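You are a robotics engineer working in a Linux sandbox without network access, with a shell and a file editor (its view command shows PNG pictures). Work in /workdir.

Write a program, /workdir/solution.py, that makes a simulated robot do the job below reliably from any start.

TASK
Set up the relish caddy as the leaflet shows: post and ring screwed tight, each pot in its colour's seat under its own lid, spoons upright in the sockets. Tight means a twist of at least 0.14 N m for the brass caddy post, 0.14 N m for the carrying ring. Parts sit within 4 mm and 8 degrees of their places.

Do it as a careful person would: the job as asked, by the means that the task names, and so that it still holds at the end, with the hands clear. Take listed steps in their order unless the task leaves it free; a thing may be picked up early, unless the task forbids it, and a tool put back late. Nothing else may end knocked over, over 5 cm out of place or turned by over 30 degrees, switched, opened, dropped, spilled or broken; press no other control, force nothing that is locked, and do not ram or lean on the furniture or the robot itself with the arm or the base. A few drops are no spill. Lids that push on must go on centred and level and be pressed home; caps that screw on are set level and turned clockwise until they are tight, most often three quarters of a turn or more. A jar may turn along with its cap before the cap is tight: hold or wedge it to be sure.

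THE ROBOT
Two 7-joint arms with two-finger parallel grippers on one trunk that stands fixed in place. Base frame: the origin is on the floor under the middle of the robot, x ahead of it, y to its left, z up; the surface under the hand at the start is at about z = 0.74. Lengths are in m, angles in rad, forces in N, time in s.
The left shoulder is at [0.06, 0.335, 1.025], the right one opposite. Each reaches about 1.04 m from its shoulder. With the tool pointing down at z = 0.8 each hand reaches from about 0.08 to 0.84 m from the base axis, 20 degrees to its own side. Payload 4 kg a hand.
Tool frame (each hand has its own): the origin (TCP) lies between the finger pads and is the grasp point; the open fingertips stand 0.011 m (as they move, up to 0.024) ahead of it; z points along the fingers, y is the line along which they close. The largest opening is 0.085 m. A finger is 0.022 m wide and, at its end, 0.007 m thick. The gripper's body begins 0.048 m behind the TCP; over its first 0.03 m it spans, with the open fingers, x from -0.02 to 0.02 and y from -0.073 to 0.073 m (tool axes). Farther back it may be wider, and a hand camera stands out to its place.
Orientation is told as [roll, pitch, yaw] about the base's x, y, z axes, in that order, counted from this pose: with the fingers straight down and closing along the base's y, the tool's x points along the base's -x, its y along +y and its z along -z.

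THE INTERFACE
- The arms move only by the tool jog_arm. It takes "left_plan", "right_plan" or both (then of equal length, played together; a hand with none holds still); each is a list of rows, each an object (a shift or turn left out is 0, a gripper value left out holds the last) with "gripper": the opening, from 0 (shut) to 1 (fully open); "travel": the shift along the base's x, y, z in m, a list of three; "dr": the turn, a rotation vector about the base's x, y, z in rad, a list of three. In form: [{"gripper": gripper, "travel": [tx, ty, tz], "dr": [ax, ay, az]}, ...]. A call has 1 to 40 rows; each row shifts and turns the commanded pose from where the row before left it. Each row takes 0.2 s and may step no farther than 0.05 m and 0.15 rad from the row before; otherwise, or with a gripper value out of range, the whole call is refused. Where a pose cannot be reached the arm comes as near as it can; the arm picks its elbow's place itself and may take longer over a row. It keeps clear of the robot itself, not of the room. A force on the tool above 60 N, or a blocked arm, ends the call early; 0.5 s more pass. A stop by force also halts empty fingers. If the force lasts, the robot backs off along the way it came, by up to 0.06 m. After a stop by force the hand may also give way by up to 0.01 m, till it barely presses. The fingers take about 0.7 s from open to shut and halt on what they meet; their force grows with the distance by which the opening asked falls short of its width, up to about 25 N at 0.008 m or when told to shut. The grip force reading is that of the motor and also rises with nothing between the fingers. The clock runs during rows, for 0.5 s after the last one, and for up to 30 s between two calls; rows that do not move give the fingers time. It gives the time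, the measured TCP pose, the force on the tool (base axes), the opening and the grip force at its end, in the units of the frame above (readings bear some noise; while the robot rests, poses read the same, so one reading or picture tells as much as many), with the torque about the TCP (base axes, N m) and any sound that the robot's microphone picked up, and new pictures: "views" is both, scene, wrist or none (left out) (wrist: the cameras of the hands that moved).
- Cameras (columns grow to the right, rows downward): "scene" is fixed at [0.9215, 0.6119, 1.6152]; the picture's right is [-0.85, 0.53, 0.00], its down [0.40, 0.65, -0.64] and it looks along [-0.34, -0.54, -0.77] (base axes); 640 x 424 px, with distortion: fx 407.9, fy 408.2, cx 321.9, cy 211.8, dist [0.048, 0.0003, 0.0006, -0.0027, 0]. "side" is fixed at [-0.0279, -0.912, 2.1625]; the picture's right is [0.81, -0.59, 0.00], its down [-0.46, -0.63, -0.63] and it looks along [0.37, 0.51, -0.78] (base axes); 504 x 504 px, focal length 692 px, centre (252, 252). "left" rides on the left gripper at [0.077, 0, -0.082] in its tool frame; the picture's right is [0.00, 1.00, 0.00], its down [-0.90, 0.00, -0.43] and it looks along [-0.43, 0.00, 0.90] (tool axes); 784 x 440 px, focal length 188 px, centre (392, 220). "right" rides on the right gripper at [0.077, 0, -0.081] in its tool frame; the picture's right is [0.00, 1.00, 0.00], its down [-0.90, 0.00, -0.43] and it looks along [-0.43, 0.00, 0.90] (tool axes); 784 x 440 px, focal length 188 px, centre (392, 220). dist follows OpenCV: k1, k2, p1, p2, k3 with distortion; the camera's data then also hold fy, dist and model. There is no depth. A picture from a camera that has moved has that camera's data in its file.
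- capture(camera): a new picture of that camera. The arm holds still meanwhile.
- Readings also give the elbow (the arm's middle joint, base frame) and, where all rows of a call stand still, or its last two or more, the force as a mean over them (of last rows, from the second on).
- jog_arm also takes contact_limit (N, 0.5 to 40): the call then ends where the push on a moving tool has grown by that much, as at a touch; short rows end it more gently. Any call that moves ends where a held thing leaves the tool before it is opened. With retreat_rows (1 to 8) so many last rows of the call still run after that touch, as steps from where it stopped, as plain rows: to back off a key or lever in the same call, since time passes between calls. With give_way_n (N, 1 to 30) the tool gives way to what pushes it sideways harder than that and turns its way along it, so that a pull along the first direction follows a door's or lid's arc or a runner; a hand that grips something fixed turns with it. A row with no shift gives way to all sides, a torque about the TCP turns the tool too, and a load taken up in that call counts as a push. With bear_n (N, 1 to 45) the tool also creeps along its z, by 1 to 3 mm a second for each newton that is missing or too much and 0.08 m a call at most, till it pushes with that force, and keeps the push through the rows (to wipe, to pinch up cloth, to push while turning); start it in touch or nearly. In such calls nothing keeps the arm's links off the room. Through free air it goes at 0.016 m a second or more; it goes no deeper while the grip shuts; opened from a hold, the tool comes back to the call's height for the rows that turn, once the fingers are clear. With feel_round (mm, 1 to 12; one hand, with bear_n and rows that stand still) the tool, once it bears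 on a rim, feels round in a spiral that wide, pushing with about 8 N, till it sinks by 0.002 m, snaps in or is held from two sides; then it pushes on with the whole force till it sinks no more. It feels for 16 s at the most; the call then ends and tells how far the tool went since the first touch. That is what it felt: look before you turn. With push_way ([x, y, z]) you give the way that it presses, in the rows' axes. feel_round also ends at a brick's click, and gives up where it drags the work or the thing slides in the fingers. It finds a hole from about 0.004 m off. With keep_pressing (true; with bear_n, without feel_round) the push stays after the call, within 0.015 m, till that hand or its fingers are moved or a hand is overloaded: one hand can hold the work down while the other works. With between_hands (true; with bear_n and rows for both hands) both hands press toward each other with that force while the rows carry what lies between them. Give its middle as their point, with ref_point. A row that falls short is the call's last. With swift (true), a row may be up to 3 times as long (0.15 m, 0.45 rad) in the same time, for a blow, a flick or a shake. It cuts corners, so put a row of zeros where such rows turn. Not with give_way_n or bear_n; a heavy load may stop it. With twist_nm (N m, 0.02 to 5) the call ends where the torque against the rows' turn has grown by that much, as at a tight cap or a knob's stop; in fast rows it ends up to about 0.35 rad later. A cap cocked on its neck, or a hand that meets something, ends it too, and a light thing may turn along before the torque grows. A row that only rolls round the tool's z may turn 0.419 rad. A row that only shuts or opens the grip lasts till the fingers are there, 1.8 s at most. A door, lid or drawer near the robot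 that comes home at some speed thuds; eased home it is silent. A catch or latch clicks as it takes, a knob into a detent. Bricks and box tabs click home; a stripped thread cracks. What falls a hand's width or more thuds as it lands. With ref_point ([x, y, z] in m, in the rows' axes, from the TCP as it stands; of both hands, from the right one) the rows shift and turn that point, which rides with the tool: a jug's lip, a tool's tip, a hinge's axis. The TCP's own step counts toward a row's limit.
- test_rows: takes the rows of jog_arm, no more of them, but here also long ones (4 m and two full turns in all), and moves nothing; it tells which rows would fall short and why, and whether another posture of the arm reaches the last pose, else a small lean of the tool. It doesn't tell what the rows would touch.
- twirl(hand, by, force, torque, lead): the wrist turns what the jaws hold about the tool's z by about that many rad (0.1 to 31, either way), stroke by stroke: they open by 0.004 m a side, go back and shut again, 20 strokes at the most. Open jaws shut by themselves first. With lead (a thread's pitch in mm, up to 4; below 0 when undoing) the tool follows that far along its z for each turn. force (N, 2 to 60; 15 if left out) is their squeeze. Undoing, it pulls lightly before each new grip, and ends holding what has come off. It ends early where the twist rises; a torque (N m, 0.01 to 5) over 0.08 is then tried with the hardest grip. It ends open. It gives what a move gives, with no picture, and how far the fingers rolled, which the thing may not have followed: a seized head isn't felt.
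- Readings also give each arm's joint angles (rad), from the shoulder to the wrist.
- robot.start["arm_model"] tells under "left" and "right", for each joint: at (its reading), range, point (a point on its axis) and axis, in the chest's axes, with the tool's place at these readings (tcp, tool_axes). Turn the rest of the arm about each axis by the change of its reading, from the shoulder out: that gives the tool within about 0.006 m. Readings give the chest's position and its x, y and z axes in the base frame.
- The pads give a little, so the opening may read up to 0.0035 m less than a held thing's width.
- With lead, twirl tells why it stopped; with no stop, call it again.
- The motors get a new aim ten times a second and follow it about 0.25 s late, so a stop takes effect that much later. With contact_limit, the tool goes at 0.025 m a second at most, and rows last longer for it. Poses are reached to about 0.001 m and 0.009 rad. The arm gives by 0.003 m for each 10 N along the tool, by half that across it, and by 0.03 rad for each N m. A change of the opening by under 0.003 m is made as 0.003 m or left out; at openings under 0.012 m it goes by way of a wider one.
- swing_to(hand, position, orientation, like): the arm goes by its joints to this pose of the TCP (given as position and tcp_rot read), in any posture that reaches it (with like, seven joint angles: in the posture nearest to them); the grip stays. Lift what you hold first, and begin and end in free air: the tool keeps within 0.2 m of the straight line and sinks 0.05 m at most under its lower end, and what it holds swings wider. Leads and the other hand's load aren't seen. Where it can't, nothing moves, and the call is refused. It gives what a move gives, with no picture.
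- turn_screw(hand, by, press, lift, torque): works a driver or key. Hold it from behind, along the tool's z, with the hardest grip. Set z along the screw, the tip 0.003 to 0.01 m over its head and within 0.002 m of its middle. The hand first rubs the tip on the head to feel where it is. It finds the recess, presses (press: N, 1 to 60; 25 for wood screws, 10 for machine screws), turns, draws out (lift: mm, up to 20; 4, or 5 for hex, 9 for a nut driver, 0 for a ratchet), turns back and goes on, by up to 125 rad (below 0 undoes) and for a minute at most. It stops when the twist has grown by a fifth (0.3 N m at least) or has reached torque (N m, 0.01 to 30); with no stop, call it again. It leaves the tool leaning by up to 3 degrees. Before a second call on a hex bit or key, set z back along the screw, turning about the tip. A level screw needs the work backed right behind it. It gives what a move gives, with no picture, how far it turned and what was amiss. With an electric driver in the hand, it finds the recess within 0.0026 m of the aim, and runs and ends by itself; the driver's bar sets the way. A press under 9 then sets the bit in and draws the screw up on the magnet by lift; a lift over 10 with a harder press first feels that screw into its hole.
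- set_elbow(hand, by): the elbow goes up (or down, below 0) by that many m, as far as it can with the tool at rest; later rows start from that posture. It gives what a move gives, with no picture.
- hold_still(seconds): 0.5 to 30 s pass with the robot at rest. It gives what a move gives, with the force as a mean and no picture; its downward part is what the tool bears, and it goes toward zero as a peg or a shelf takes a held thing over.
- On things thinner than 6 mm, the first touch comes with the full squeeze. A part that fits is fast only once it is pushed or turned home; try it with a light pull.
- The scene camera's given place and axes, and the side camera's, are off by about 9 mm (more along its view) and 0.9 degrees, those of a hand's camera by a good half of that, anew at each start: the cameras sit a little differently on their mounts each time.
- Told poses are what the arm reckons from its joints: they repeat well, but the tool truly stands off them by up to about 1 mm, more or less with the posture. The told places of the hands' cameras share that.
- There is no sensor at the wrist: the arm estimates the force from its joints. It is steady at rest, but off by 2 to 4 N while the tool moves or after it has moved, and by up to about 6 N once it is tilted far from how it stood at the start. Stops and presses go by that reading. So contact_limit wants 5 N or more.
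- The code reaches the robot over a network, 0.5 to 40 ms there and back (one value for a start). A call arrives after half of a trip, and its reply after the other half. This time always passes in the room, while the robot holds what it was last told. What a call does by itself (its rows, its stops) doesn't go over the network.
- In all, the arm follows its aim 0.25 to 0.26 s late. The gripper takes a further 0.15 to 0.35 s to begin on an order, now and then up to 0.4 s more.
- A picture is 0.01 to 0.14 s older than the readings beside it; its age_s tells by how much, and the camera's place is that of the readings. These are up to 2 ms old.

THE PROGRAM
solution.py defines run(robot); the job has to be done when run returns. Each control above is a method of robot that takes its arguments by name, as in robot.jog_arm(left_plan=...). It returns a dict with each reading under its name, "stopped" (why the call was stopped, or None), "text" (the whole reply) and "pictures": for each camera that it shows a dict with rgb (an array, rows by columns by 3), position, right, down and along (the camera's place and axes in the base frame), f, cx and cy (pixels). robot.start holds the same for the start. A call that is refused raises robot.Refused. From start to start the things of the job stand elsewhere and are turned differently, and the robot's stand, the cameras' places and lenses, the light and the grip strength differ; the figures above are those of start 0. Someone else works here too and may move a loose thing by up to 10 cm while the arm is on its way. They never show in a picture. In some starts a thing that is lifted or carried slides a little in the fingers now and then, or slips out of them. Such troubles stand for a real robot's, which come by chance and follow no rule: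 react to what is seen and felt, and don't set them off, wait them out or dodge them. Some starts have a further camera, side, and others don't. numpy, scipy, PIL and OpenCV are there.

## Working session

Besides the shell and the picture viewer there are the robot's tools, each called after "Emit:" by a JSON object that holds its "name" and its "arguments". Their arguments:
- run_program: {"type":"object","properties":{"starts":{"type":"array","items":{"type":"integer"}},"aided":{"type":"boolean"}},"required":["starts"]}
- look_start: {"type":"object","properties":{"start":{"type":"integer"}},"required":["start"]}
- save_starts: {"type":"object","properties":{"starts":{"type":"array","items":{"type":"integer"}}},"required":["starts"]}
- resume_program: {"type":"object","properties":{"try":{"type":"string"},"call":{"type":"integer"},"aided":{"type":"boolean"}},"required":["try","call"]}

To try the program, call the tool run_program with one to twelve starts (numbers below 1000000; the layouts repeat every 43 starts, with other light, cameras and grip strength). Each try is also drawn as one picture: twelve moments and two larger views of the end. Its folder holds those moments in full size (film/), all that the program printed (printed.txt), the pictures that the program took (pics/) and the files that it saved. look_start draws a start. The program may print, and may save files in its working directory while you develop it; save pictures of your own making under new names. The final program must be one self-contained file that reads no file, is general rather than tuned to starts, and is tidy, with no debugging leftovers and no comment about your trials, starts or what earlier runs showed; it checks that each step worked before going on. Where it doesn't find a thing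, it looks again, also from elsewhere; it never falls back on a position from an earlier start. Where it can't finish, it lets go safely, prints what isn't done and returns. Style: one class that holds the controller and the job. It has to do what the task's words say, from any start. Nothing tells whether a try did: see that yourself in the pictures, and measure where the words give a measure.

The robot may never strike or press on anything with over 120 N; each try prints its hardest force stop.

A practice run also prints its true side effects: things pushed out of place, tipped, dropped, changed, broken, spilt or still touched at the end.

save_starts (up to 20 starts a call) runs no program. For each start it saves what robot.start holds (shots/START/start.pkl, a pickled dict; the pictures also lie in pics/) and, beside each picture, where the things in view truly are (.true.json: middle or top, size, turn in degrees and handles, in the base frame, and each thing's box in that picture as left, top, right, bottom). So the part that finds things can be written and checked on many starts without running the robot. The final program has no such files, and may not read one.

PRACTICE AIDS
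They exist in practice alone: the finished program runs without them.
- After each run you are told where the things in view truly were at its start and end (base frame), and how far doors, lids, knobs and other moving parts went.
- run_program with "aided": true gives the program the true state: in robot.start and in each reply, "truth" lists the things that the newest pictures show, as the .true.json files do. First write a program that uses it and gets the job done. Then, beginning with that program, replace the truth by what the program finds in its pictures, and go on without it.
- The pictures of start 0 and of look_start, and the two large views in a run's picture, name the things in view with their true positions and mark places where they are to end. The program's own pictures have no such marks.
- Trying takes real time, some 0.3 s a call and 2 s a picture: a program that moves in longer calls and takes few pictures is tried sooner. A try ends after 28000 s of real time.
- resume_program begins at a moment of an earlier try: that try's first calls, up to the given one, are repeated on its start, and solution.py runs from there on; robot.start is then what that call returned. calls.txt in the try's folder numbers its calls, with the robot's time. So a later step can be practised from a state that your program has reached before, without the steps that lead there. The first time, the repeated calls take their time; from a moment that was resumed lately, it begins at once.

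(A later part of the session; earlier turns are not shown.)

```bash
cd /workdir; cat tmp/job.py | sed -n 420,980p
```

```text
                centre = np.mean([part.p for part in hub], 0)
                self.tray_spots[hand] = [centre] + [centre + share * (part.p - centre) for share in (0.5, 0.9) for part in hub]
                return views
        raise RuntimeError(f'the {hand} camera could not be calibrated')

    def find_spoons(self, views):
        """Finds the rack of spoons, which stands behind the pots."""
        rack, centre = self.rack, np.median([pot.p for pot in self.pots], 0)
        for side in (0.0, -0.08, 0.08):
            if self.seek(views, rack, centre[:2] + [0.08, 0], (0.045, 0.09)):
                rack.shape, rack.done = rack_model(), True
                for spoon, x in zip(self.spoons, RACK_HOLES):
                    spoon.p, spoon.R = rack.p + 1e-3 * x * rack.R[:, 0], rack.R
                return
            views = [self.look_from('right', centre + [0.07, side + y, 0.15], attitude(0, 30)) for y in (-0.06, 0.06)]
        raise RuntimeError('could not find the spoons')

    def find_again(self, part):
        """Finds a part that was moved or has fallen: round where it last was, then all over the table."""
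        own, last = part.kind.hand, middle(part)
        places = [(own, last, 0.11), (own, last, 0.20)]
        places += [(hand, np.array([0.58, y, TRAY]), 0.20) for hand, ys in (('right', (0.0, -0.3)), ('left', (0.2, 0.5)))
                   for y in ys]
        for hand, centre, half in places:
            self.rest(OTHER[hand])
            part.p = part.p if part.mounted else None
            views = self.look_over(hand, centre, half + 0.02)
            if part.mounted or part.kind is FOOT:
                if self.seek(views, part, centre[:2], (half, half)):
                    return
            elif self.seek_fallen(views, part, centre[:2], half):
                if np.linalg.norm((middle(part) - centre)[:2]) > 0.05 or half > 0.15:
                    centre, part.p = middle(part), None
                    if not self.seek_fallen(self.look_over(hand, centre, 0.12), part, centre[:2], 0.02):
                        continue
                self.classify(part)
                return
        raise RuntimeError(f'the {part.name} is lost')

    def classify(self, part):
        """Notes whether a part that was found sits in its place, stands level on the table or tray, or has fallen."""
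        if part.kind is SPOON:
            part.berth = next((berth for berth in self.empty_sockets() if self.in_place(part, berth)), part.berth)
        level = TRAY if part.p[2] > (TABLE + TRAY) / 2 else TABLE
        part.mounted = self.carrier(part).mounted and self.in_place(part, part.berth)
        part.fallen = not part.mounted and (abs(part.p[2] - level) > 0.003 or angle_between(part.R[:, 2], UP) > 5)
        if not part.fallen:
            part.p = self.place_of(part) if part.mounted else at_height(middle(part), level)
            part.R = aligning(part.R[:, 2], UP) @ part.R

    def check_neighbours(self, view, part):
        """Notices loose parts nearby that have been moved."""
        for other in self.known(part):
            loose = not other.mounted and not other.fallen and other.kind not in (SPOON, RACK)
            if loose and np.linalg.norm(other.p - part.p) < 0.2:
                score = support([view], other, self.known())
                if score.share > 0.7 and score.tint < 0.6:
                    self.seek([view], other, other.p[:2], (0.12, 0.12), 1.2)

    def measure_load(self, hand, views):
        """Measures how the held part sits between the fingers. Gives how far it has slid since the last measure."""
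        load, (p, R) = self.load[hand], self.pose(hand)
        part, before = load.part, middle(load.part)
        pivot = p + reach_of_tips(self.opening(hand)) * R[:, 2]
        swings = [turn(np.radians(angle) * R[:, 1]) for angle in (0, -5, 5, -10, 10, -16, 16, -23, 23)]
        poses = [(pivot + swing @ (part.p - pivot), swing @ part.R) for swing in swings]
        slack = [0.003, 0.001, 0.003, 0.004, 0.04, 0.05 * bool(part.kind.period)]
        slides = lattice(0.018, 0.001, R[:, 0], R[:, 2]) - 0.014 * UP
        kept = self.best_match(part, views, poses[:1], np.zeros((1, 3)), slack, 1, about=(p, R))
        slid = self.best_match(part, views, poses, slides, slack, 4, about=(p, R))
        moved = slid.score.merit > max(kept.score.merit + 0.04, part.kind.least)
        self.adopt(part, slid if moved else kept, 0.7)
        load.p, load.R = (part.p - p) @ R, R.T @ part.R
        return np.linalg.norm(middle(part) - before)

    # Taking and putting down

    def choose_grasp(self, part):
        """The heading and lean at which the hand can take a standing part with room to spare."""
        sort, hand = part.kind, part.kind.hand
        own = bearing(part.R[:, 0])
        if sort is RING:
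            yaws = [(own - 30) % 180 + 30]
        elif sort is TURNTABLE:
            yaws = [(own - 15) % 90 + 15]
        elif hand == 'left':
            yaws = [30, 60, 90, 120, 150, 180]
        else:
            yaws = [0, 10, -10, 20, -20, 30, -30, 45, -45, 60, -60, -75, -90]
        options = []
        for tilt in (0, 15, 30) if sort is FOOT else (sort.tilt,):
            for yaw in yaws:
                p, R = grasp_pose(part, yaw, tilt)
                if within_reach(hand, p + 0.02 * UP, R):
                    points = self.swept(hand, [(p + z * UP, R) for z in (0, 0.012, 0.025)], sort.width + sort.play)
                    options.append((min(self.gap(points, part), 0.004), -len(options), yaw, tilt))
        return max(options)[2:] if options and max(options)[0] > 0 else None

    def close_on(self, hand, part, width):
        """Shuts the fingers, and tells whether they hold the part by the expected width."""
        self.grip(hand, 0)
        if abs(self.opening(hand) - width) > 0.0035:
            return False
        p, R = self.pose(hand)
        spot = part.p + part.kind.spot * part.R[:, 2]
        self.load[hand] = Record(part=part, p=(part.p - p) @ R - [0, (spot - p) @ R[:, 1], 0], R=R.T @ part.R)
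        part.mounted = False
        return True

    def pick(self, part):
        """Takes hold of a standing part, looking again above it and with the fingers round it."""
        sort, hand = part.kind, part.kind.hand
        hover = UP * (sort.top - sort.spot + sort.depth + 0.022)
        for _ in range(4):
            grasp = self.choose_grasp(part)
            if grasp is None:
                return False
            planned, R = grasp_pose(part, *grasp)
            self.travel(hand, planned + hover, R, sort.width + sort.play)
            view = self.look(hand)
            if not self.track([view], part):
                if sort is SPOON or not self.seek([view], part, part.p[:2], (0.12, 0.12), 1.2):
                    return False
                continue
            self.check_neighbours(view, part)
            fresh = self.choose_grasp(part)
            if fresh is None or abs(fresh[0] - grasp[0]) > 8:
                continue
            p, R = grasp_pose(part, *fresh)
            if np.linalg.norm(p - planned) > 0.01:
                continue
            self.move(hand, p + hover - 0.01 * UP, R)
            if self.move(hand, p, R, 0.005, contact_limit=9) and self.still_there(part, self.look(hand)):
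                if self.close_on(hand, part, sort.width):
                    return True
                self.grip(hand, sort.width + sort.play)
            self.shift(hand, hover, step=0.015)
        return False

    def lift(self, hand):
        """Raises what the hand has taken, and tells whether it stays firm between the fingers."""
        part = self.load[hand].part
        self.shift(hand, 0.03 * UP, step=0.01)
        if part.kind is SPOON:
            part.shape = spoon_model()
            return self.holding(hand)
        return self.holding(hand) and self.measure_load(hand, [self.look(hand)]) < 0.009

    def release(self, hand, part):
        """Opens the fingers and draws them back along their own line."""
        sort = part.kind
        self.load[hand] = None
        self.grip(hand, max(sort.width, self.opening(hand)) + sort.play)
        self.shift(hand, -self.aim[hand][1][:, 2] * (sort.top - sort.spot + sort.depth + 0.015), step=0.015)

    def holds(self, part, hand):
        """The ways to take a fallen part, each with a cost that favours those by which it can be stood up."""
        sort, axis = part.kind, part.R[:, 2]
        leaning = axis[2] > 0.7
        spot, width = sort.grasp if leaning else sort.girth
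        for yaw in bearing(part.R[:, 0] if leaning else axis) + np.arange(0, 360, 10):
            for tilt in (0, -15, 15, -30, -45) + (30,) * int(leaning):
                R = attitude(yaw, tilt)
                closing = R[:, 1] - (R[:, 1] @ axis) * axis
                if sort is RING:
                    closing = (R[:, 1] @ part.R[:, int(leaning)]) * part.R[:, int(leaning)]
                if angle_between(R[:, 1], closing) > 25 or np.linalg.norm(closing) < 0.5:
                    continue
                R = aligning(R[:, 1], closing) @ R
                p = grasp_point(part, R, spot, width)
                sunk = lowest(part) + 0.001 - (p + hand_points(width) @ R.T)[:, 2].min()
                p = p + max(sunk, 0) * UP
                if not within_reach(hand, p + 0.03 * UP, R):
                    continue
                opening = width + min(sort.play, 0.016)
                way_in = [(p - min(back, 0.045) * R[:, 2] + max(back - 0.045, 0) * UP, R) for back in np.arange(7) * 0.015]
                gap = self.gap(self.swept(hand, way_in, opening))
                stands = self.stands_up(part, hand, axis @ R)
                cost = (100 * (not stands) + 50 * (hand != sort.hand) + 4e4 * max(0.0035 - gap, 0)
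                        + 0.3 * abs(tilt) + 1e3 * abs(R[2, 1]) * width)
                yield Record(cost=cost, hand=hand, p=p, R=R, width=width, opening=opening, stands=stands,
                             grounded=sunk > 0 and (part.p + spot * axis)[2] < lowest(part) + 0.009)

    @staticmethod
    def righting_tilt(axis):
        """The lean of the tool that stands a part upright, from the part's axis in the tool's frame."""
        return -np.degrees(np.arctan2(axis[0], -axis[2]))

    def stands_up(self, part, hand, axis):
        """Whether the hand can lean far enough to stand the part up; a lid falls upright from far over."""
        tilt = self.righting_tilt(axis)
        if part.kind is SPOON:
            return hand == SPOON.hand and part.berth.any() and 15 < tilt < 52
        return abs(tilt) < (105 if part.kind is LID else 52)

    def gather(self, part):
        """Takes up a fallen part and puts it down handier than it was; a spoon that can be righted is kept."""
        holds = [hold for hand in SHOULDER for hold in self.holds(part, hand)]
        if not holds:
            raise RuntimeError(f'the {part.name} is out of reach')
        hold = min(holds, key=lambda option: option.cost)
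        hand, back = hold.hand, -0.045 * hold.R[:, 2]
        self.rest(OTHER[hand])
        self.travel(hand, hold.p + back, hold.R, hold.opening)
        self.move(hand, hold.p + back / 4, hold.R, 0.005, contact_limit=8)
        self.move(hand, hold.p - 0.004 * hold.grounded * UP, hold.R, 0.002, contact_limit=6)
        if hold.grounded:
            self.shift(hand, 0.0015 * UP)
        if not self.close_on(hand, part, hold.width):
            self.grip(hand, hold.opening)
            self.shift(hand, back, step=0.015)
            return
        part.fallen = False
        self.shift(hand, 0.03 * UP, step=0.01)
        if self.holding(hand) and not (part.kind is SPOON and hold.stands):
            self.put_down(hand)

    def put_down(self, hand):
        """Sets the held part on a free spot of its tray: upright if it can, else lying with its top toward the arm."""
        load, options = self.load[hand], []
        part, axis = load.part, load.R[:, 2]
        tilt = self.righting_tilt(axis)
        upright = part.kind is not SPOON and self.stands_up(part, hand, axis)
        tilt = np.clip(tilt, -52, 52) if upright else np.clip(tilt - np.copysign(90, tilt), -50, 20)
        spots = self.tray_spots[part.kind.hand]
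        for spot in spots:
            room = self.gap(at_height(spot, TRAY + 0.02)[None], part) - 0.2 * np.linalg.norm(spot - spots[0])
            home = bearing(SHOULDER[part.kind.hand] - spot)
            for yaw in range(0, 360, 15):
                R = attitude(yaw, tilt)
                laid = Record(p=np.zeros(3), R=R @ load.R, shape=part.shape, kind=part.kind)
                p = at_height(spot - middle(laid), TRAY - lowest(laid)) - R @ load.p
                astray = abs(wrap(bearing(-R[:, 2] if upright else R @ axis) - home))
                if within_reach(hand, p + 0.04 * UP, R) and (upright or astray < 50):
                    gap = self.clearance(hand, [(p, R), (p - 0.04 * R[:, 2], R)], self.opening(hand) + part.kind.play)
                    options.append((min(gap, 0.008) + 0.1 * room - 1e-5 * astray, -len(options), p, R))
        if not options:
            raise RuntimeError(f'there is no place to put the {part.name} down')
        p, R = max(options)[2:]
        self.travel(hand, p + 0.035 * UP, R)
        if self.holding(hand):
            self.move(hand, p - 0.008 * UP, R, 0.004, contact_limit=7)
        self.release(hand, part)

    # Setting in

    def carrier(self, part):
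        """The part that this one goes on."""
        if part.kind is LID:
            return self.pots[COLOURS.index(part.name.split()[0])]
        return self.foot if part is self.turntable else self.post if part is self.ring else self.turntable

    def place_of(self, part, berth=None):
        """Where the base of a part belongs, by the latest measure of what carries it."""
        base = self.carrier(part)
        offset = base.R @ (part.berth if berth is None else berth) if base is self.turntable else 0
        return at_height(base.p + offset, TABLE + part.kind.seat - PITCH * THREAD_TURNS * part.tight)

    def in_place(self, part, berth, match=None):
        """Whether the part, or a match for it, stands upright in its place."""
        match = match or part
        error = middle(match, part.kind) - self.place_of(part, berth) - part.kind.top / 2 * UP
        loose = part.kind is SPOON
        return (np.linalg.norm(error[:2]) < (0.0065 if loose else 0.004) and abs(error[2]) < 0.003
                and angle_between(match.R[:, 2], UP) < (8 if loose else 5))

    def carrying_pose(self, hand, base, yaw):
        """The tool's pose at which the held part stands upright with its base at the given point."""
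        load, R = self.load[hand], self.aim[hand][1]
        R = aligning(R @ load.R[:, 2], UP) @ R
        R = spin(yaw - yaw_of(hand, R)) @ R
        return base - R @ load.p, R

    def heading_for(self, part):
        """The tool's heading while the part is set in; a threaded part leaves the wrist room to turn clockwise."""
        if part.kind in (POT, LID):
            return self.facing(part.berth)
        return self.front() + 20 if part.kind is SPOON else 40 if part is self.turntable else 290

    def measure_place(self, part, own, across):
        """Measures what the part is to go on, and brings the other hand's view in line. Tells whether it was seen."""
        table = self.turntable
        if part is table:
            return self.still_there(self.foot, across)
        if not self.track([own], table) and not self.seek([own, across], table, table.p[:2], (0.12, 0.12)):
            return False
        across.mount = Record(**vars(across.mount))
        fit([table], [across], [0] * 6, self.known(), mount_slack=[0.002] * 3 + [0.003] * 3)
        if part.kind in (RING, LID):
            self.track([own, across], self.carrier(part), 0.002)
        return True

    def set_in(self, part):
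        """Lines the held part up over its place and lowers it. Tells whether it went all the way in."""
        sort, hand = part.kind, part.kind.hand
        for nudge in NUDGES:
            yaw = self.heading_for(part)
            planned, R = self.carrying_pose(hand, self.place_of(part) + (sort.lead + 0.024) * UP, yaw)
            if not (self.travel(hand, planned, R) and self.holding(hand)):
                return False
            across = self.look_across(OTHER[hand], self.place_of(part) + (0.024 + sort.top / 2) * UP)
            own = self.look(hand)
            if not (self.holding(hand) and self.measure_place(part, own, across)):
                return False
            slid = self.measure_load(hand, [own, across])
            mouth = self.place_of(part) + (sort.lead + 0.004) * UP + spin(yaw) @ [*nudge, 0] * 1e-3
            p, R = self.carrying_pose(hand, mouth, yaw)
            if np.linalg.norm((p - planned)[:2]) > 0.012 or slid > 0.009:
                self.rest(OTHER[hand])
                continue
            if self.move(hand, p, R, 0.005, contact_limit=7):
                for _ in range(3):
                    error = (mouth - part.p) * [1, 1, 0]
                    if np.linalg.norm(error) < 0.0004:
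                        break
                    self.shift(hand, 0.6 * error)
                self.shift(hand, -(sort.lead + 0.008) * UP, step=0.003, contact_limit=7)
            if not self.holding(hand):
                return False
            if part.p[2] < TABLE + sort.seat + 0.0025:
                part.p, part.mounted = self.place_of(part), True
                return True
            self.move(hand, at_height(self.aim[hand][0], planned[2]), step=0.01)
        return False

    def sits_right(self, part, views):
        """Tells whether the views show the released part in its place."""
        slack = [0.003, 0.003, 0.003, 0.04, 0.04, 0.2 * bool(part.kind.period)]
        poses = [(self.place_of(part), aligning(part.R[:, 2], UP) @ part.R)]
        match = self.best_match(part, views, poses, lattice(0.003, 0.001), slack, 1)
        self.report(part, match)
        return match.score.merit > 0.75 * part.kind.least and self.in_place(part, part.berth, match)

    def confirm(self, part):
        """Checks with both cameras that a released part sits in its place."""
        hand = part.kind.hand
        views = [self.look(hand), self.look_across(OTHER[hand], self.place_of(part) + (0.024 + part.kind.top / 2) * UP)]
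        self.rest(OTHER[hand])
        self.track(views[:1], self.turntable)
        return self.sits_right(part, views)

    def install(self, part):
        """Brings a part to its place, from wherever it stands or falls on the way."""
        hand = part.kind.hand
        for _ in range(9):
            if not part.fallen or np.linalg.norm((middle(part) - self.foot.p)[:2]) > 0.16:
                self.make_way(part)
            if part.fallen or self.choose_grasp(part) is None:
                self.gather(part)
            elif self.pick(part) and not self.lift(hand):
                self.drop_everything()
            if self.holding(hand) and self.set_in(part):
                if part.kind in (POST, RING):
                    self.screw(part)
                self.release(hand, part)
                part.done = self.confirm(part)
            if not part.done:
                self.drop_everything()
                part.mounted = False
                self.find_again(part)
                part.done = part.mounted and part.tight == (part.kind in (POST, RING))
                if part.tight and not part.done:
                    break
            if part.done:
                return
        raise RuntimeError(f'the {part.name} does not go into its place')

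    def drop_everything(self):
        """Puts down what a hand still holds, with the other hand out of the way."""
        for hand in SHOULDER:
            if self.holding(hand):
                self.rest(OTHER[hand])
                self.put_down(hand)
            self.load[hand] = None

    # The stand

    def settle_foot(self):
        """Measures the foot from above, and draws it nearer if the ring could not be turned over it."""
        foot = self.foot
        foot.mounted = False
        for _ in range(5):
            tilt = 0 if within_reach('left', at_height(foot.p, 0.86), attitude(40)) else 15
            view = self.look_from('left', at_height(foot.p, 0.86), attitude(40, tilt))
            if not self.track([view], foot):
                self.find_again(foot)
                continue
            goal = foot.p.copy()
            while not within_reach('left', at_height(goal, 0.955), attitude(40)) and goal[0] > 0.5:
                goal[0] -= 0.002
            if goal[0] == foot.p[0]:
                foot.mounted = foot.done = True
                return
            if self.pick(foot):
                self.shift('left', 0.004 * UP)
                self.shift('left', (goal - foot.p) * [1, 1, 0] - [0.004, 0, 0], step=0.005)
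                self.shift('left', -0.007 * UP, step=0.002, contact_limit=12)
                foot.p = at_height(foot.p, TABLE)
                self.release('left', foot)
        raise RuntimeError('the foot could not be set within reach')

    def tight(self):
        """Tries the thread with the twist asked for. The fingers end open."""
        reply = self.robot.twirl(hand='left', by=0.8, force=40, torque=TWIST, lead=1e3 * PITCH)
        self.note('left', reply, True)
        return 'rose to the torque' in reply['text']

    def screw(self, part):
        """Turns the held part down its thread, stroke by stroke, till it is tight."""
        sort, hand, turned = part.kind, 'left', 0.0
        self.rest('right')
        axis = self.aim[hand][0] + self.aim[hand][1] @ self.load[hand].p
        self.load[hand] = None
        while turned < 360 * (THREAD_TURNS + 3):
            (p, R), yaw = self.aim[hand], yaw_of(hand, self.aim[hand][1])
            stroke = yaw - 50
            if turned < 360 * THREAD_TURNS - 5:
                stroke = min(stroke, 360 * THREAD_TURNS - turned)
            angles = np.linspace(0, stroke, int(stroke / 8.3) + 2)[1:]
            poses = [(axis + spin(-a) @ (p - axis) - UP * PITCH * a / 360, spin(-a) @ R) for a in angles]
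            free = self.follow(hand, poses, twist_nm=0.4)
            turned += yaw - yaw_of(hand, self.aim[hand][1])
            axis[2] = TABLE + sort.seat - PITCH * min(turned / 360, THREAD_TURNS)
            part.tight = bool(turned > 360 * THREAD_TURNS - 5 or not free) and self.tight()
            yaw = yaw_of(hand, self.aim[hand][1])
            part.p, part.R = axis.copy(), spin(yaw)
            if part.tight:
                return
            self.grip(hand, 0.056 if sort is RING else 0.038)
            self.move(hand, *grasp_pose(part, 290 - (290 - yaw) % sort.period if sort.period else 290, 0))
            self.grip(hand, 0)
            if abs(self.opening(hand) - sort.width) > 0.0035:
                break
        self.release(hand, part)
        raise RuntimeError(f'the {part.name} does not get tight')

    # The load

    def front(self):
        """The heading at which the right hand works best on the turntable."""
        return bearing(self.turntable.p - SHOULDER['right']) - 15

    def facing(self, berth):
        """The heading from a place on the turntable toward its middle."""
        return self.front() + wrap(bearing(-self.turntable.R @ berth) - self.front())

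    def cage_pose(self, heading, z):
        """The right hand's pose with its fingertips on both sides of the socket that faces the heading."""
        R = attitude((heading + self.front()) / 2, 30)
        socket = at_height(self.turntable.p, z) - SOCKET_RADIUS * way(heading)
        return socket - R[:, 2] * (reach_of_tips(0.018) - 0.004), R

    def empty_sockets(self):
        berths = [SOCKET_RADIUS * way(90 * k) for k in range(4)]
        return [berth for berth in berths if not any(s.mounted and np.allclose(s.berth, berth) for s in self.spoons)]

    def watch_turntable(self):
        """Measures the turntable from the front."""
        place = at_height(self.turntable.p, 0.885) - 0.075 * way(self.front())
        if not self.track([self.look_from('right', place, attitude(self.front(), 20))], self.turntable):
            self.find_again(self.turntable)

    def present(self, berth, heading, tolerance):
        """Turns the turntable, by an empty socket between the fingers, till a place on it faces the heading."""
        hand, low = 'right', TABLE + 0.043
        for _ in range(6):
            needed = wrap(heading - self.facing(berth))
            if abs(needed) < tolerance:
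                return
            front = self.front()
            start = min((self.facing(socket) for socket in self.empty_sockets()),
                        key=lambda a: abs(a + np.clip(needed, -100, 100) / 2 - front))
            end = np.clip(start + needed, front - 55, front + 55)
            self.travel(hand, *self.cage_pose(start, low + 0.045), 0.026)
            if self.move(hand, *self.cage_pose(start, low), 0.005, contact_limit=8):
                self.grip(hand, 0.018)
                arc = np.linspace(start, end, int(abs(end - start) / 6) + 2)[1:]
                self.follow(hand, [self.cage_pose(a, low) for a in arc])
                self.grip(hand, 0.026)
                moved = Record(p=self.turntable.p, R=spin(end - start) @ self.turntable.R, score=Record(merit=1.0))
                self.adopt(self.turntable, moved)
            self.shift(hand, -0.06 * self.aim[hand][1][:, 2], step=0.015)
            self.watch_turntable()
        raise RuntimeError('the turntable does not turn as it should')

    # The job

    def make_way(self, part):
        """Gets the place of a part ready for it."""
        self.rest(OTHER[part.kind.hand])
        if part is self.turntable:
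            self.settle_foot()
        elif part.kind in (POT, LID):
            self.present(part.berth, self.front(), 12)
        elif part.kind is SPOON:
            heading = self.front() + 45
            part.berth = min(self.empty_sockets(), key=lambda berth: (heading + 20 - self.facing(berth)) % 360)
            self.present(part.berth, heading, 10)

    def prepare(self):
        """Finds all the parts and calibrates both hand cameras."""
        for hand in SHOULDER:
            self.take_up_posture(hand)
        self.rest('left')
        views = self.get_to_know('right', self.pots + self.lids, self.pots + self.lids, [
            ([0, 0, 0.145], -170, 0), ([0, 0, 0.145], -85, 0), ([0, 0, 0.145], 0, 0),
            ([0.03, 0, 0.12], 25, 30), ([0.11, -0.06, 0.15], 0, 30), ([0.11, 0.06, 0.15], 0, 30)])
        self.find_spoons(views[-2:])
        self.rest('right')
        self.get_to_know('left', self.parts[:4], [self.turntable], [
            ([0, 0, 0.135], 280, 0), ([0, 0, 0.135], 195, 0), ([0, 0, 0.135], 110, 0), ([0.03, -0.08, 0.145], 25, 0)])

    def assemble(self):
        """Installs what is not yet in place, in the leaflet's order; of like parts the nearest goes first."""
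        for group in [self.turntable], [self.post], [self.ring], self.pots, self.lids, self.spoons:
            while not all(part.done for part in group):
                waiting = [part for part in group if not part.done]
                self.install(min(waiting, key=lambda part: np.linalg.norm(part.p - self.foot.p)))

    def inspect(self):
        """Looks at the loaded caddy from all round, and tells whether everything sits in its place."""
        self.watch_turntable()
        top = at_height(self.turntable.p, 0.84)
        views = [self.look('right'), self.look_across('right', top + 0.04 * way(-130) + 0.03 * UP)]
        self.rest('right')
        views += [self.look_across('left', top + 0.04 * way(130) + 0.03 * UP), *self.look_over('left', top, 0.2)]
        self.rest('left')
        for part in self.pots + self.lids + self.spoons:
            if not self.sits_right(part, views):
                part.mounted = False
                self.find_again(part)
                part.done = part.mounted
        return all(part.done for part in self.parts)

    def let_go(self):
        """Puts down what is held and draws both hands back."""
        try:
            self.drop_everything()
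        except (RuntimeError, self.robot.Refused) as trouble:
            print('Trouble while putting down:', trouble)
        for hand in SHOULDER:
            self.rest(hand)

    def run(self):
        try:
            self.prepare()
            for _ in range(3):
                self.assemble()
                if self.inspect():
                    break
        except (RuntimeError, self.robot.Refused) as trouble:
            print('Stopped:', trouble)
        self.let_go()
        undone = [part.name for part in self.parts if not part.done]
        print('Not done: ' + ', '.join(undone) if undone else 'The caddy is set up.')


def run(robot):
    RelishCaddy(robot).run()
```

```bash
cd /workdir; cat tmp/vis.py
```

```text
from types import SimpleNamespace as Record

import cv2
import numpy as np
from scipy.spatial.transform import Rotation

UP = np.array([0.0, 0.0, 1.0])
TABLE = 0.740
TRAY = 0.744
SEAT_RADIUS = 0.060
SOCKET_RADIUS = 0.084
RACK_HOLES = (-90, -30, 30, 90)
COLOURS = ('yellow', 'blue', 'red', 'green')
MOUNT_PLACE = np.array([0.077, 0.0, -0.081])
MOUNT_AXES = Rotation.from_euler('zyx', [90, -25.36, 0], degrees=True).as_matrix()


def turn(vector):
    return Rotation.from_rotvec(vector).as_matrix()


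def spin(degrees):
    return turn(UP * np.radians(degrees))


def way(degrees):
    return spin(degrees)[:, 0]


def reach_of_tips(opening):
    """How far the fingertips stand ahead of the TCP."""
    return 0.024 - 0.0572 + np.sqrt(0.0572 ** 2 - (opening / 2 - 0.005) ** 2)


def cone(z0, r0, z1, r1, marks=0, at=(0, 0, 0), flat=1.0):
    """A solid piece round an upright axis; marks is the number of samples on each outline."""
    return np.diag([1.0, flat, z1 - z0]), np.add(at, UP * z0), r0, r1, marks


def rod(a, b, radius):
    """A round piece from a to b in the x-z plane."""
    along = np.subtract(b, a)
    across = np.cross([0, 1, 0], along) / np.linalg.norm(along)
    return np.c_[across, [0, 1, 0], along], np.array(a), radius, radius, 1


def circle(z, radius, count=None, at=(0, 0, 0)):
    count = count or int(np.clip(radius * 1.3, 8, 56))
    angle = np.arange(count) * 2 * np.pi / count
    return np.c_[radius * np.cos(angle), radius * np.sin(angle), np.full(count, z)] + at


def model(cones, rims, tints):
    """Packs a part's solid pieces, sharp rims and coloured spots, given in mm."""
    frame, origin, r0, r1, marks = (np.array(column) for column in zip(*cones))
    ends = [circle(z, r, int(np.clip(r, 4, 24))) @ axes.T + at for axes, at, *radii, _ in cones for z, r in enumerate(radii)]
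    return Record(
        skin=np.vstack(ends) * 1e-3,
        frame=frame * 1e-3, inverse=np.linalg.inv(frame * 1e-3), origin=origin * 1e-3, r0=r0, r1=r1,
        marked=np.repeat(np.arange(len(cones)), marks),
        share=np.concatenate([(np.arange(n) + 0.5) / max(n, 1) for n in marks]),
        rim=np.vstack(rims) * 1e-3,
        rim_way=np.vstack([np.roll(rim, -1, 0) - np.roll(rim, 1, 0) for rim in rims]),
        tints=[(name, np.array(spots) * 1e-3) for name, spots in tints])


def foot_model():
    return model(
        [cone(0, 68.5, 7.7, 69.6), cone(7.7, 69, 13.5, 24), cone(13.5, 24, 20.3, 22), cone(20.3, 6.6, 55.5, 6.6, 10),
         cone(55.5, 2.4, 66, 2.4, 4)],
        [circle(0, 68.5), circle(7.7, 69.6), circle(20.3, 22, 12), circle(55.5, 6.6)],
        [('grey', np.vstack([circle(8, 60, 12), circle(10, 36, 6)]))])


def turntable_model():
    cones = [cone(0, 97.4, 7.7, 97.7), cone(7.7, 14, 35, 14, 4)]
    rims = [circle(0.5, 97.4), circle(7.7, 97.7), circle(35, 14), circle(35, 7)]
    tints = []
    for k, colour in enumerate(COLOURS):
        seat, socket = 1e3 * SEAT_RADIUS * way(45 + 90 * k), 1e3 * SOCKET_RADIUS * way(90 * k)
        cones += [cone(7.7, 29, 17.6, 29.6, at=seat), cone(7.7, 7, 29.7, 7, 4, socket)]
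        rims += [circle(8, 29, 24, seat), circle(17.6, 29.6, 24, seat), circle(17.6, 26.1, 16, seat),
                 circle(29.7, 7, 10, socket), circle(29.7, 3.8, 8, socket)]
        tints.append((colour, circle(16, 17, 5, seat)))
    return model(cones, rims, tints)


def post_model():
    return model(
        [cone(0, 10, 14.7, 10, 4), cone(14.7, 5.2, 57.8, 5.2, 10), cone(57.8, 13, 71.5, 13, 5),
         cone(71.5, 5.3, 84.7, 5.3, 3), cone(84.7, 2.5, 94, 2.5, 3)],
        [circle(0.7, 10), circle(14.7, 10), circle(57.8, 13), circle(71.5, 13), circle(84.7, 5.3)],
        [('yellow', np.vstack([circle(7, 6, 4), circle(63, 8, 4), np.outer([25, 35, 45, 78], UP)]))])


def ring_model():
    loop = circle(0, 19.1, 24)[:, [0, 2, 1]] + 33.8 * UP
    return model(
        [cone(0, 7.8, 13, 7.8, 4)] + [rod(a, b, 2.8) for a, b in zip(loop, np.roll(loop, -1, 0))],
        [circle(0.4, 7.8), circle(13, 7.8)],
        [('yellow', np.vstack([circle(6, 4, 4), loop[::2]]))])


def pot_model(colour):
    return model(
        [cone(0, 24, 2.3, 25), cone(2.3, 25.3, 45, 24.9, 9), cone(45, 24.9, 55, 23.2)],
        [circle(2.3, 25), circle(55, 23.2), circle(55, 18.8)],
        [(colour, np.vstack([circle(54, 21, 10), circle(10, 10, 3)]))])


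def lid_model(colour):
    return model(
        [cone(0, 18.5, 6.6, 18.5), cone(6.6, 24.8, 10, 24.7), cone(10, 24.7, 15, 7), cone(15, 7, 20, 7),
         cone(20, 8.8, 28, 8.8, 3), cone(28, 8.8, 29.6, 7.7)],
        [circle(6.6, 24.8), circle(10, 24.7), circle(29.6, 7.7)],
        [(colour, np.vstack([circle(10, 19, 10), circle(25, 4, 3)]))])


def spoon_pieces(buried, x):
    angle = np.linspace(0.1, np.pi - 0.1, 9)
    bowl = np.c_[84.7 - 14.4 * np.cos(angle), 10.5 * np.sin(angle)]
    return ([cone(buried, 2.9, 70.3, 2.9, int(68 - buried) // 3, (x, 0, 0))]
            + [cone(*a, *b, 2, (x, -1.6, 0), 0.28) for a, b in zip(bowl, bowl[1:])])


def spoon_model(buried=0.0):
    """A spoon whose handle is out of sight up to the given height."""
    return model(spoon_pieces(buried, 0), [circle(buried + 0.3, 2.9, 12)], [('grey', np.outer([79, 84, 89], UP))])


def rack_model(spoons=()):
    """The wooden rack, with spoons at the given places along it."""
    corners = np.array([[-115, -12, 22], [115, -12, 22], [115, 12, 22], [-115, 12, 22], [-115, -12, 22]])
    rim = np.vstack([np.linspace(a, b, int(np.linalg.norm(b - a) / 5), False) for a, b in zip(corners, corners[1:])])
    cones = [cone(0, 12, 21.6, 12, at=(x, 0, 0)) for x in np.linspace(-104, 104, 19)]
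    return model(cones + [piece for x in spoons for piece in spoon_pieces(22, x)], [rim],
                 [('grey', [[x, 0, z] for x in RACK_HOLES for z in (80, 88)])])


def outline(shape, eye):
    """Points and tangents of the edges that an eye would see, all in the part's frame."""
    k = shape.marked
    local = np.einsum('nij,nj->ni', shape.inverse[k], eye - shape.origin[k])
    slope = shape.r1[k] - shape.r0[k]
    cosine = (shape.r0[k] + slope * local[:, 2]) / np.hypot(local[:, 0], local[:, 1]).clip(1e-6)
    seen = np.abs(cosine) < 0.95
    points, tangents = [shape.rim], [shape.rim_way]
    for side in (-1, 1):
        angle = np.arctan2(local[:, 1], local[:, 0]) + side * np.arccos(cosine.clip(-1, 1))
        out = np.c_[np.cos(angle), np.sin(angle), 0 * angle]
        point = out * (shape.r0[k] + slope * shape.share)[:, None] + np.outer(shape.share, UP)
        points.append((np.einsum('nij,nj->ni', shape.frame[k], point) + shape.origin[k])[seen])
        tangents.append(np.einsum('nij,nj->ni', shape.frame[k], out * slope[:, None] + UP)[seen])
    tangents = np.vstack(tangents)
    return np.vstack(points), tangents / np.linalg.norm(tangents, axis=1, keepdims=True)


def hidden(points, eye, part):
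    """Which points the part hides from the eye."""
    shape = part.shape
    start = np.einsum('nij,mnj->mni', shape.inverse, ((points - part.p) @ part.R)[:, None] - shape.origin)
    ray = np.einsum('nij,nj->ni', shape.inverse, (eye - part.p) @ part.R - shape.origin) - start
    skin = 2e-4 * np.linalg.norm(shape.inverse[:, 2], axis=1)
    ends = (np.stack([skin, 1 - skin])[:, None] - start[..., 2]) / (ray[..., 2] + 1e-12)
    first, last = ends.min(0).clip(0, 1), ends.max(0).clip(0, 1)
    nearest = -(start[..., :2] * ray[..., :2]).sum(2) / (ray[..., :2] ** 2).sum(2).clip(1e-12)
    inside = np.zeros(first.shape, bool)
    for t in (first, last, nearest.clip(first, last)):
        q = start + ray * t[..., None]
        inside |= np.hypot(q[..., 0], q[..., 1]) < shape.r0 + (shape.r1 - shape.r0) * q[..., 2] - 0.35
    return (inside & (first < last)).any(1)


def finger_hulls(opening):
    """Corner points of convex pieces that enclose the fingers, in the tool's frame."""
    tip, half = reach_of_tips(opening), opening / 2
    levels = [(tip, 0.011, half, half + 0.007), (tip - 0.035, 0.012, half, half + 0.012),
              (tip - 0.045, 0.019, half - 0.002, half + 0.029), (-0.078, 0.020, 0.004, 0.058 + 0.35 * half)]
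    return [np.array([[x, side * y, z] for z, wide, inner, outer in pair for x in (-wide, wide) for y in (inner, outer)])
            for side in (-1, 1) for pair in zip(levels, levels[1:])]


def ramp(value, low, high):
    return np.clip((value - low) / (high - low), 0, 1)


def tint_maps(image):
    """Likelihood of each paint at each pixel; the green table top serves as the colour reference."""
    log = np.log(cv2.GaussianBlur(image, (0, 0), 0.9) + 3)
    chroma = log[..., [0, 2]] - log[..., 1:2]
    upper = chroma[:240:3, ::3].reshape(-1, 2)
    upper = upper[upper[:, 0] < -0.05]
    centre = np.array([-0.2, -0.17])
    for radius in (0.25, 0.12, 0.06, 0.06):
        near = upper[np.linalg.norm(upper - centre, axis=1) < radius]
        centre = np.median(near, 0) if len(near) > 500 else centre
    red, blue = np.moveaxis(chroma - centre - [0.22, 0.08], 2, 0)
    hue, depth = np.degrees(np.arctan2(blue, red)), np.hypot(red, blue)

    def paint(middle, spread, least):
        return ramp(np.abs(hue - middle), spread + 15, spread) * ramp(depth, least, least + 0.15)

    return {'red': paint(-8, 17, 0.25), 'yellow': paint(-72, 15, 0.28), 'blue': paint(118, 30, 0.15),
            'green': paint(-128, 15, 0.27), 'grey': ramp(depth, 0.24, 0.12) * ramp(red, -0.16, -0.08)}


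def edge_maps(image):
    """Strength of edges for each of eight directions of their normal."""
    dx, dy = (cv2.Scharr(image, -1, *order) / 32 for order in ((1, 0), (0, 1)))
    xx, xy, yy = (cv2.GaussianBlur((a * b).sum(2), (0, 0), 0.6) for a, b in ((dx, dx), (dx, dy), (dy, dy)))
    size = np.sqrt(xx + yy) + 1e-3
    strength = size ** 2 / (size ** 2 + 4.5 ** 2)
    for angle in np.arange(8) * np.pi / 8:
        c, s = float(np.cos(angle)), float(np.sin(angle))
        yield strength * ((c * c * xx + 2 * c * s * xy + s * s * yy) / size ** 2).clip(0, 1) ** 3


def camera(view):
    """Place and axes of a view's camera, with the present calibration of its mount."""
    return view.p + view.R @ view.mount.p, view.R @ view.mount.R


def project(view, points):
    eye, axes = camera(view)
    q = (points - eye) @ axes
    return q[..., :2] / q[..., 2:].clip(0.01) * view.f + view.centre


def as_bytes(shares):
    return np.uint8(255.0 * np.asarray(shares))


def make_view(picture, tcp, mount):
    """Prepares a hand camera's picture, without the lowest rows, which show only the gripper."""
    image = cv2.GaussianBlur(picture['rgb'][:356].astype(np.float32), (0, 0), 0.6)
    axes = Rotation.from_matrix(np.c_[picture['right'], picture['down'], picture['along']]).as_matrix()
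    edges = [as_bytes(strength) for strength in edge_maps(image)]
    return Record(
        p=tcp, R=axes @ MOUNT_AXES.T, mount=mount, f=picture['f'], centre=np.array([picture['cx'], picture['cy']]),
        image=image, tints={name: as_bytes(tint) for name, tint in tint_maps(image).items()}, edges=np.array(edges),
        soft_edges=np.array([cv2.GaussianBlur(cv2.dilate(e, np.ones((3, 3))), (0, 0), 0.8) for e in edges]),
        blind=np.pad(np.zeros(np.subtract(image.shape[:2], 8), bool), 4, constant_values=True))


def blank_out_fingers(view, p, R, opening, margin):
    mask = np.zeros(view.blind.shape, np.uint8)
    eye, axes = camera(view)
    for hull in finger_hulls(opening):
        corners = p + hull @ R.T
        if ((corners - eye) @ axes[:, 2]).max() > 0.01:
            cv2.fillConvexPoly(mask, cv2.convexHull(np.int32(np.round(project(view, corners)))), 1)
    view.blind |= cv2.dilate(mask, np.ones((margin, margin), np.uint8)) > 0


def cells(view, pixels):
    """Row and column of the pixels; those outside the picture fall on its blind border."""
    rows, columns = view.blind.shape
    return (pixels[..., 1] + 0.5).astype(int).clip(0, rows - 1), (pixels[..., 0] + 0.5).astype(int).clip(0, columns - 1)


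def uncovered(view, points, part, others):
    """Which points of a part are not hidden by any other part."""
    eye, keep = camera(view)[0], np.ones(len(points), bool)
    for other in others:
        if other is not part:
            keep[keep] = ~hidden(points[keep], eye, other)
    return keep


def visible_edges(view, part, others=()):
    """The part's edge points that should show: in its own frame, as pixels, and their normals."""
    eye = camera(view)[0]
    local, tangents = outline(part.shape, (eye - part.p) @ part.R)
    points = part.p + local @ part.R.T
    keep = ~hidden(points, eye, part) & uncovered(view, points, part, others)
    pixels = project(view, points[keep])
    along = project(view, points[keep] + 1e-4 * tangents[keep] @ part.R.T) - pixels
    along /= np.linalg.norm(along, axis=1, keepdims=True).clip(1e-9)
    return local[keep], pixels, np.c_[along[:, 1], -along[:, 0]]


def direction_bins(normals):
    return np.round(np.arctan2(normals[:, 1], normals[:, 0]) * 8 / np.pi).astype(int) % 8


def nearest_edges(view, pixels, normals, width):
    """Offset along each normal to the likeliest edge within width pixels, and that edge's contrast."""
    steps = np.arange(-width - 1, width + 1.01, 0.25)
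    line = pixels[:, None] + normals[:, None] * steps[:, None]
    profile = sum(cv2.remap(view.image, np.float32(line + side * normals[:, None, ::-1] * [-1, 1]), None,
                            cv2.INTER_CUBIC, borderMode=cv2.BORDER_REPLICATE) for side in (-0.7, 0, 0.7)) / 3
    slope, steps = np.linalg.norm(profile[:, 4:] - profile[:, :-4], axis=2), steps[2:-2]
    peak = (slope[:, 1:-1] >= slope[:, 2:]) & (slope[:, 1:-1] > slope[:, :-2])
    merit = peak * np.sqrt(slope[:, 1:-1]) * np.exp(-(steps[1:-1] / width) ** 2)
    best = merit.argmax(1) + 1
    before, top, after = (slope[np.arange(len(best)), best + k] for k in (-1, 0, 1))
    offset = steps[best] + 0.125 * (before - after) / np.minimum(before - 2 * top + after, -1e-6)
    return np.where(peak.any(1), offset, 0), top * peak.any(1)


def edge_equations(view, part, seed, others, width, axes, pivot):
    """Misfit of the edges found near the seed's, with its change by the part's and the mount's pose."""
    local, pixels, normals = visible_edges(view, seed, others)
    shown = ~view.blind[cells(view, pixels)]
    if not shown.any():
        return np.zeros(0), np.zeros(0), np.zeros((0, 6)), np.zeros((0, 6))
    local, pixels, normals = local[shown], pixels[shown], normals[shown]
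    offset, contrast = nearest_edges(view, pixels, normals, width)
    points = part.p + local @ part.R.T
    misfit = ((project(view, points) - pixels) * normals).sum(1) - offset
    eye, frame = camera(view)
    q = (points - eye) @ frame
    slope = np.c_[normals, -(normals * q[:, :2]).sum(1) / q[:, 2]] * view.f / q[:, 2:] @ frame.T
    return (misfit, ramp(contrast, 3, 15), np.c_[slope @ axes, np.cross(points - pivot, slope) @ axes],
            -np.c_[slope @ view.R, np.cross(points - eye, slope) @ view.R])


def fit(parts, views, slack, others=(), widths=(4, 3, 2, 1.5, 1.5), about=None, mount_slack=(0,) * 6, seeds=None):
    """Moves the parts, and the camera's mount if it has slack, till their edges lie on those seen.

    slack is the expected error along and round the base's axes, or those of the pose `about`.
    seeds holds, for each view, copies of the parts as they appear in that view alone.
    """
    sigma = np.r_[np.tile(slack, len(parts)), mount_slack]
    total = np.zeros(len(sigma))
    mount = views[0].mount
    axes = about[1] if about else np.eye(3)
    for width in widths:
        misfits, weights, slopes = [], [], []
        for v, view in enumerate(views):
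            for k, part in enumerate(parts):
                seed = seeds[v][k] if seeds else part
                if seed is None:
                    continue
                misfit, weight, by_part, by_mount = edge_equations(
                    view, part, seed, () if seeds else others, width, axes, about[0] if about else part.p)
                slope = np.zeros((len(misfit), len(sigma)))
                slope[:, 6 * k:6 * k + 6], slope[:, -6:] = by_part, by_mount
                misfits.append(misfit), weights.append(weight), slopes.append(slope * sigma)
        misfit, weight, slope = np.concatenate(misfits), np.concatenate(weights), np.vstack(slopes)
        step = np.zeros(len(sigma))
        for scale in ((30, 3, 1, 0.5) if seeds else (width, width / 3, width / 5, width / 5)):
            trust = weight / (1 + ((misfit + slope @ step) / scale) ** 2)
            step = -np.linalg.solve(slope.T * trust @ slope + np.eye(len(sigma)), slope.T @ (trust * misfit) + total)
        total, seeds = total + step, None
        moves = (step * sigma).reshape(-1, 2, 3)
        for part, (shift, twist) in zip(parts, moves):
            pivot, rotation = about[0] if about else part.p, turn(axes @ twist)
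            part.p, part.R = pivot + rotation @ (part.p - pivot) + axes @ shift, rotation @ part.R
        mount.p, mount.R = mount.p + moves[-1, 0], turn(moves[-1, 1]) @ mount.R


def tint_score(view, part, shifts, others=()):
    """How well the part's colours show for each shift of it, and the share of its spots in view."""
    score, count, total = np.zeros(len(shifts)), np.zeros(len(shifts)), 0
    for name, spots in part.shape.tints:
        points = part.p + spots @ part.R.T
        where = cells(view, project(view, points + shifts[:, None]))
        shown = ~view.blind[where] & uncovered(view, points, part, others)
        score += (view.tints[name][where] * shown).sum(1) / 255
        count += shown.sum(1)
        total += len(spots)
    return (score + 0.4) / (count + 0.5), count / total


def rough_score(views, part, shifts):
    """A tolerant measure of how well edges and colours agree with the views, for each shift of the part."""
    score, weight = np.zeros(len(shifts)), np.zeros(len(shifts))
    for view in views:
        local, _, normals = visible_edges(view, part)
        every = slice(None, None, len(local) // 100 + 1)
        where = cells(view, project(view, part.p + local[every] @ part.R.T + shifts[:, None]))
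        shown = ~view.blind[where]
        strength = (view.soft_edges[(direction_bins(normals[every]), *where)] * shown).mean(1) / 255
        score += strength * (0.3 + tint_score(view, part, shifts)[0])
        weight += shown.mean(1)
    return score / (weight + 0.3)


def support(views, part, others=()):
    """How much of the part's edges and colours the views confirm, and the largest share of it in view."""
    sums, most = np.zeros(3), 0.0
    for view in views:
        _, pixels, normals = visible_edges(view, part, others)
        shown = ~view.blind[cells(view, pixels)]
        if shown.sum() < 8:
            continue
        share = shown.sum() / len(visible_edges(view, part)[0])
        pixels, normals = pixels[shown], normals[shown]
        offset, _ = nearest_edges(view, pixels, normals, 1.5)
        strength = view.edges[(direction_bins(normals), *cells(view, pixels + normals * offset[:, None]))]
        edges = np.mean(strength * ramp(np.abs(offset), 1.6, 0.6)) / 255
        sums += share * np.array([edges, tint_score(view, part, np.zeros((1, 3)), others)[0][0], 1])
        most = max(most, share)
    edges, tint = sums[:2] / max(sums[2], 1e-6)
    return Record(edges=edges, tint=tint, share=most, merit=edges * ramp(tint, -0.1, 0.7) * ramp(most, 0.05, 0.3))


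def lowest(part):
    return part.p[2] + (part.shape.skin @ part.R[2]).min()


def lattice(half, step, first=(1, 0, 0), second=(0, 1, 0)):
    """Shifts on a square grid in the plane of two directions."""
    ticks = np.arange(-round(half / step), round(half / step) + 1) * step
    return (ticks[:, None, None] * np.array(first) + ticks[:, None] * np.array(second)).reshape(-1, 3)


def candidates(shape, views, poses, shifts, count, taken=()):
    """The likeliest distinct poses of a part, among the given poses with each of the shifts, off the places taken."""
    found = []
    for p, R in poses:
        part = Record(shape=shape, p=p, R=R)
        tints, shares = np.array([tint_score(view, part, shifts[::3]) for view in views]).transpose(1, 0, 2)
        if ((tints * shares).sum(0) / shares.sum(0).clip(0.3)).max() > 0.3 or len(poses) == 1:
            score = rough_score(views, part, shifts)
            for place in taken:
                score[np.linalg.norm((p + shifts - place)[:, :2], axis=1) < 0.015] = 0
            found.append((score.max(), p + shifts[score.argmax()], R))
    chosen = []
    for _, p, R in sorted(found, key=lambda entry: -entry[0]):
        if len(chosen) < count and all(np.linalg.norm(p - c.p) > 0.006 or np.abs(R - c.R).max() > 0.2 for c in chosen):
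            chosen.append(Record(shape=shape, p=p, R=R))
    return chosen


def distance(points, part):
    """The least distance from the points to the part."""
    shape = part.shape
    q = np.einsum('nij,mnj->mni', shape.inverse, ((points - part.p) @ part.R)[:, None] - shape.origin)
    radial = 1e-3 * (np.hypot(q[..., 0], q[..., 1]) - shape.r0 - (shape.r1 - shape.r0) * q[..., 2].clip(0, 1))
    axial = np.maximum(-q[..., 2], q[..., 2] - 1) * np.linalg.norm(shape.frame[:, :, 2], axis=1)
    return (np.hypot(radial.clip(0), axial.clip(0)) + np.maximum(radial, axial).clip(None, 0)).min()


def hand_points(opening):
    """Points on the fingers, the gripper's body and the camera, in the tool's frame."""
    points = []
    for hull in finger_hulls(opening):
        corners = hull.reshape(2, 2, 2, 3)
        corners = np.concatenate([corners, corners.mean(1, keepdims=True)], 1)
        points += [(corners[0] + t * (corners[1] - corners[0])).reshape(-1, 3) for t in np.linspace(0, 1, 5)]
    points += [circle(z, 0.045, 12) for z in (-0.085, -0.12, -0.16)]
    points += [MOUNT_PLACE + [x, y, z] for x in (-0.02, 0.015) for y in (-0.025, 0, 0.025) for z in (-0.025, 0.005)]
    points.append([[x, y, -0.048] for x in (-0.02, 0.02) for y in (-0.02, 0, 0.02)])
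    return np.vstack(points)
```

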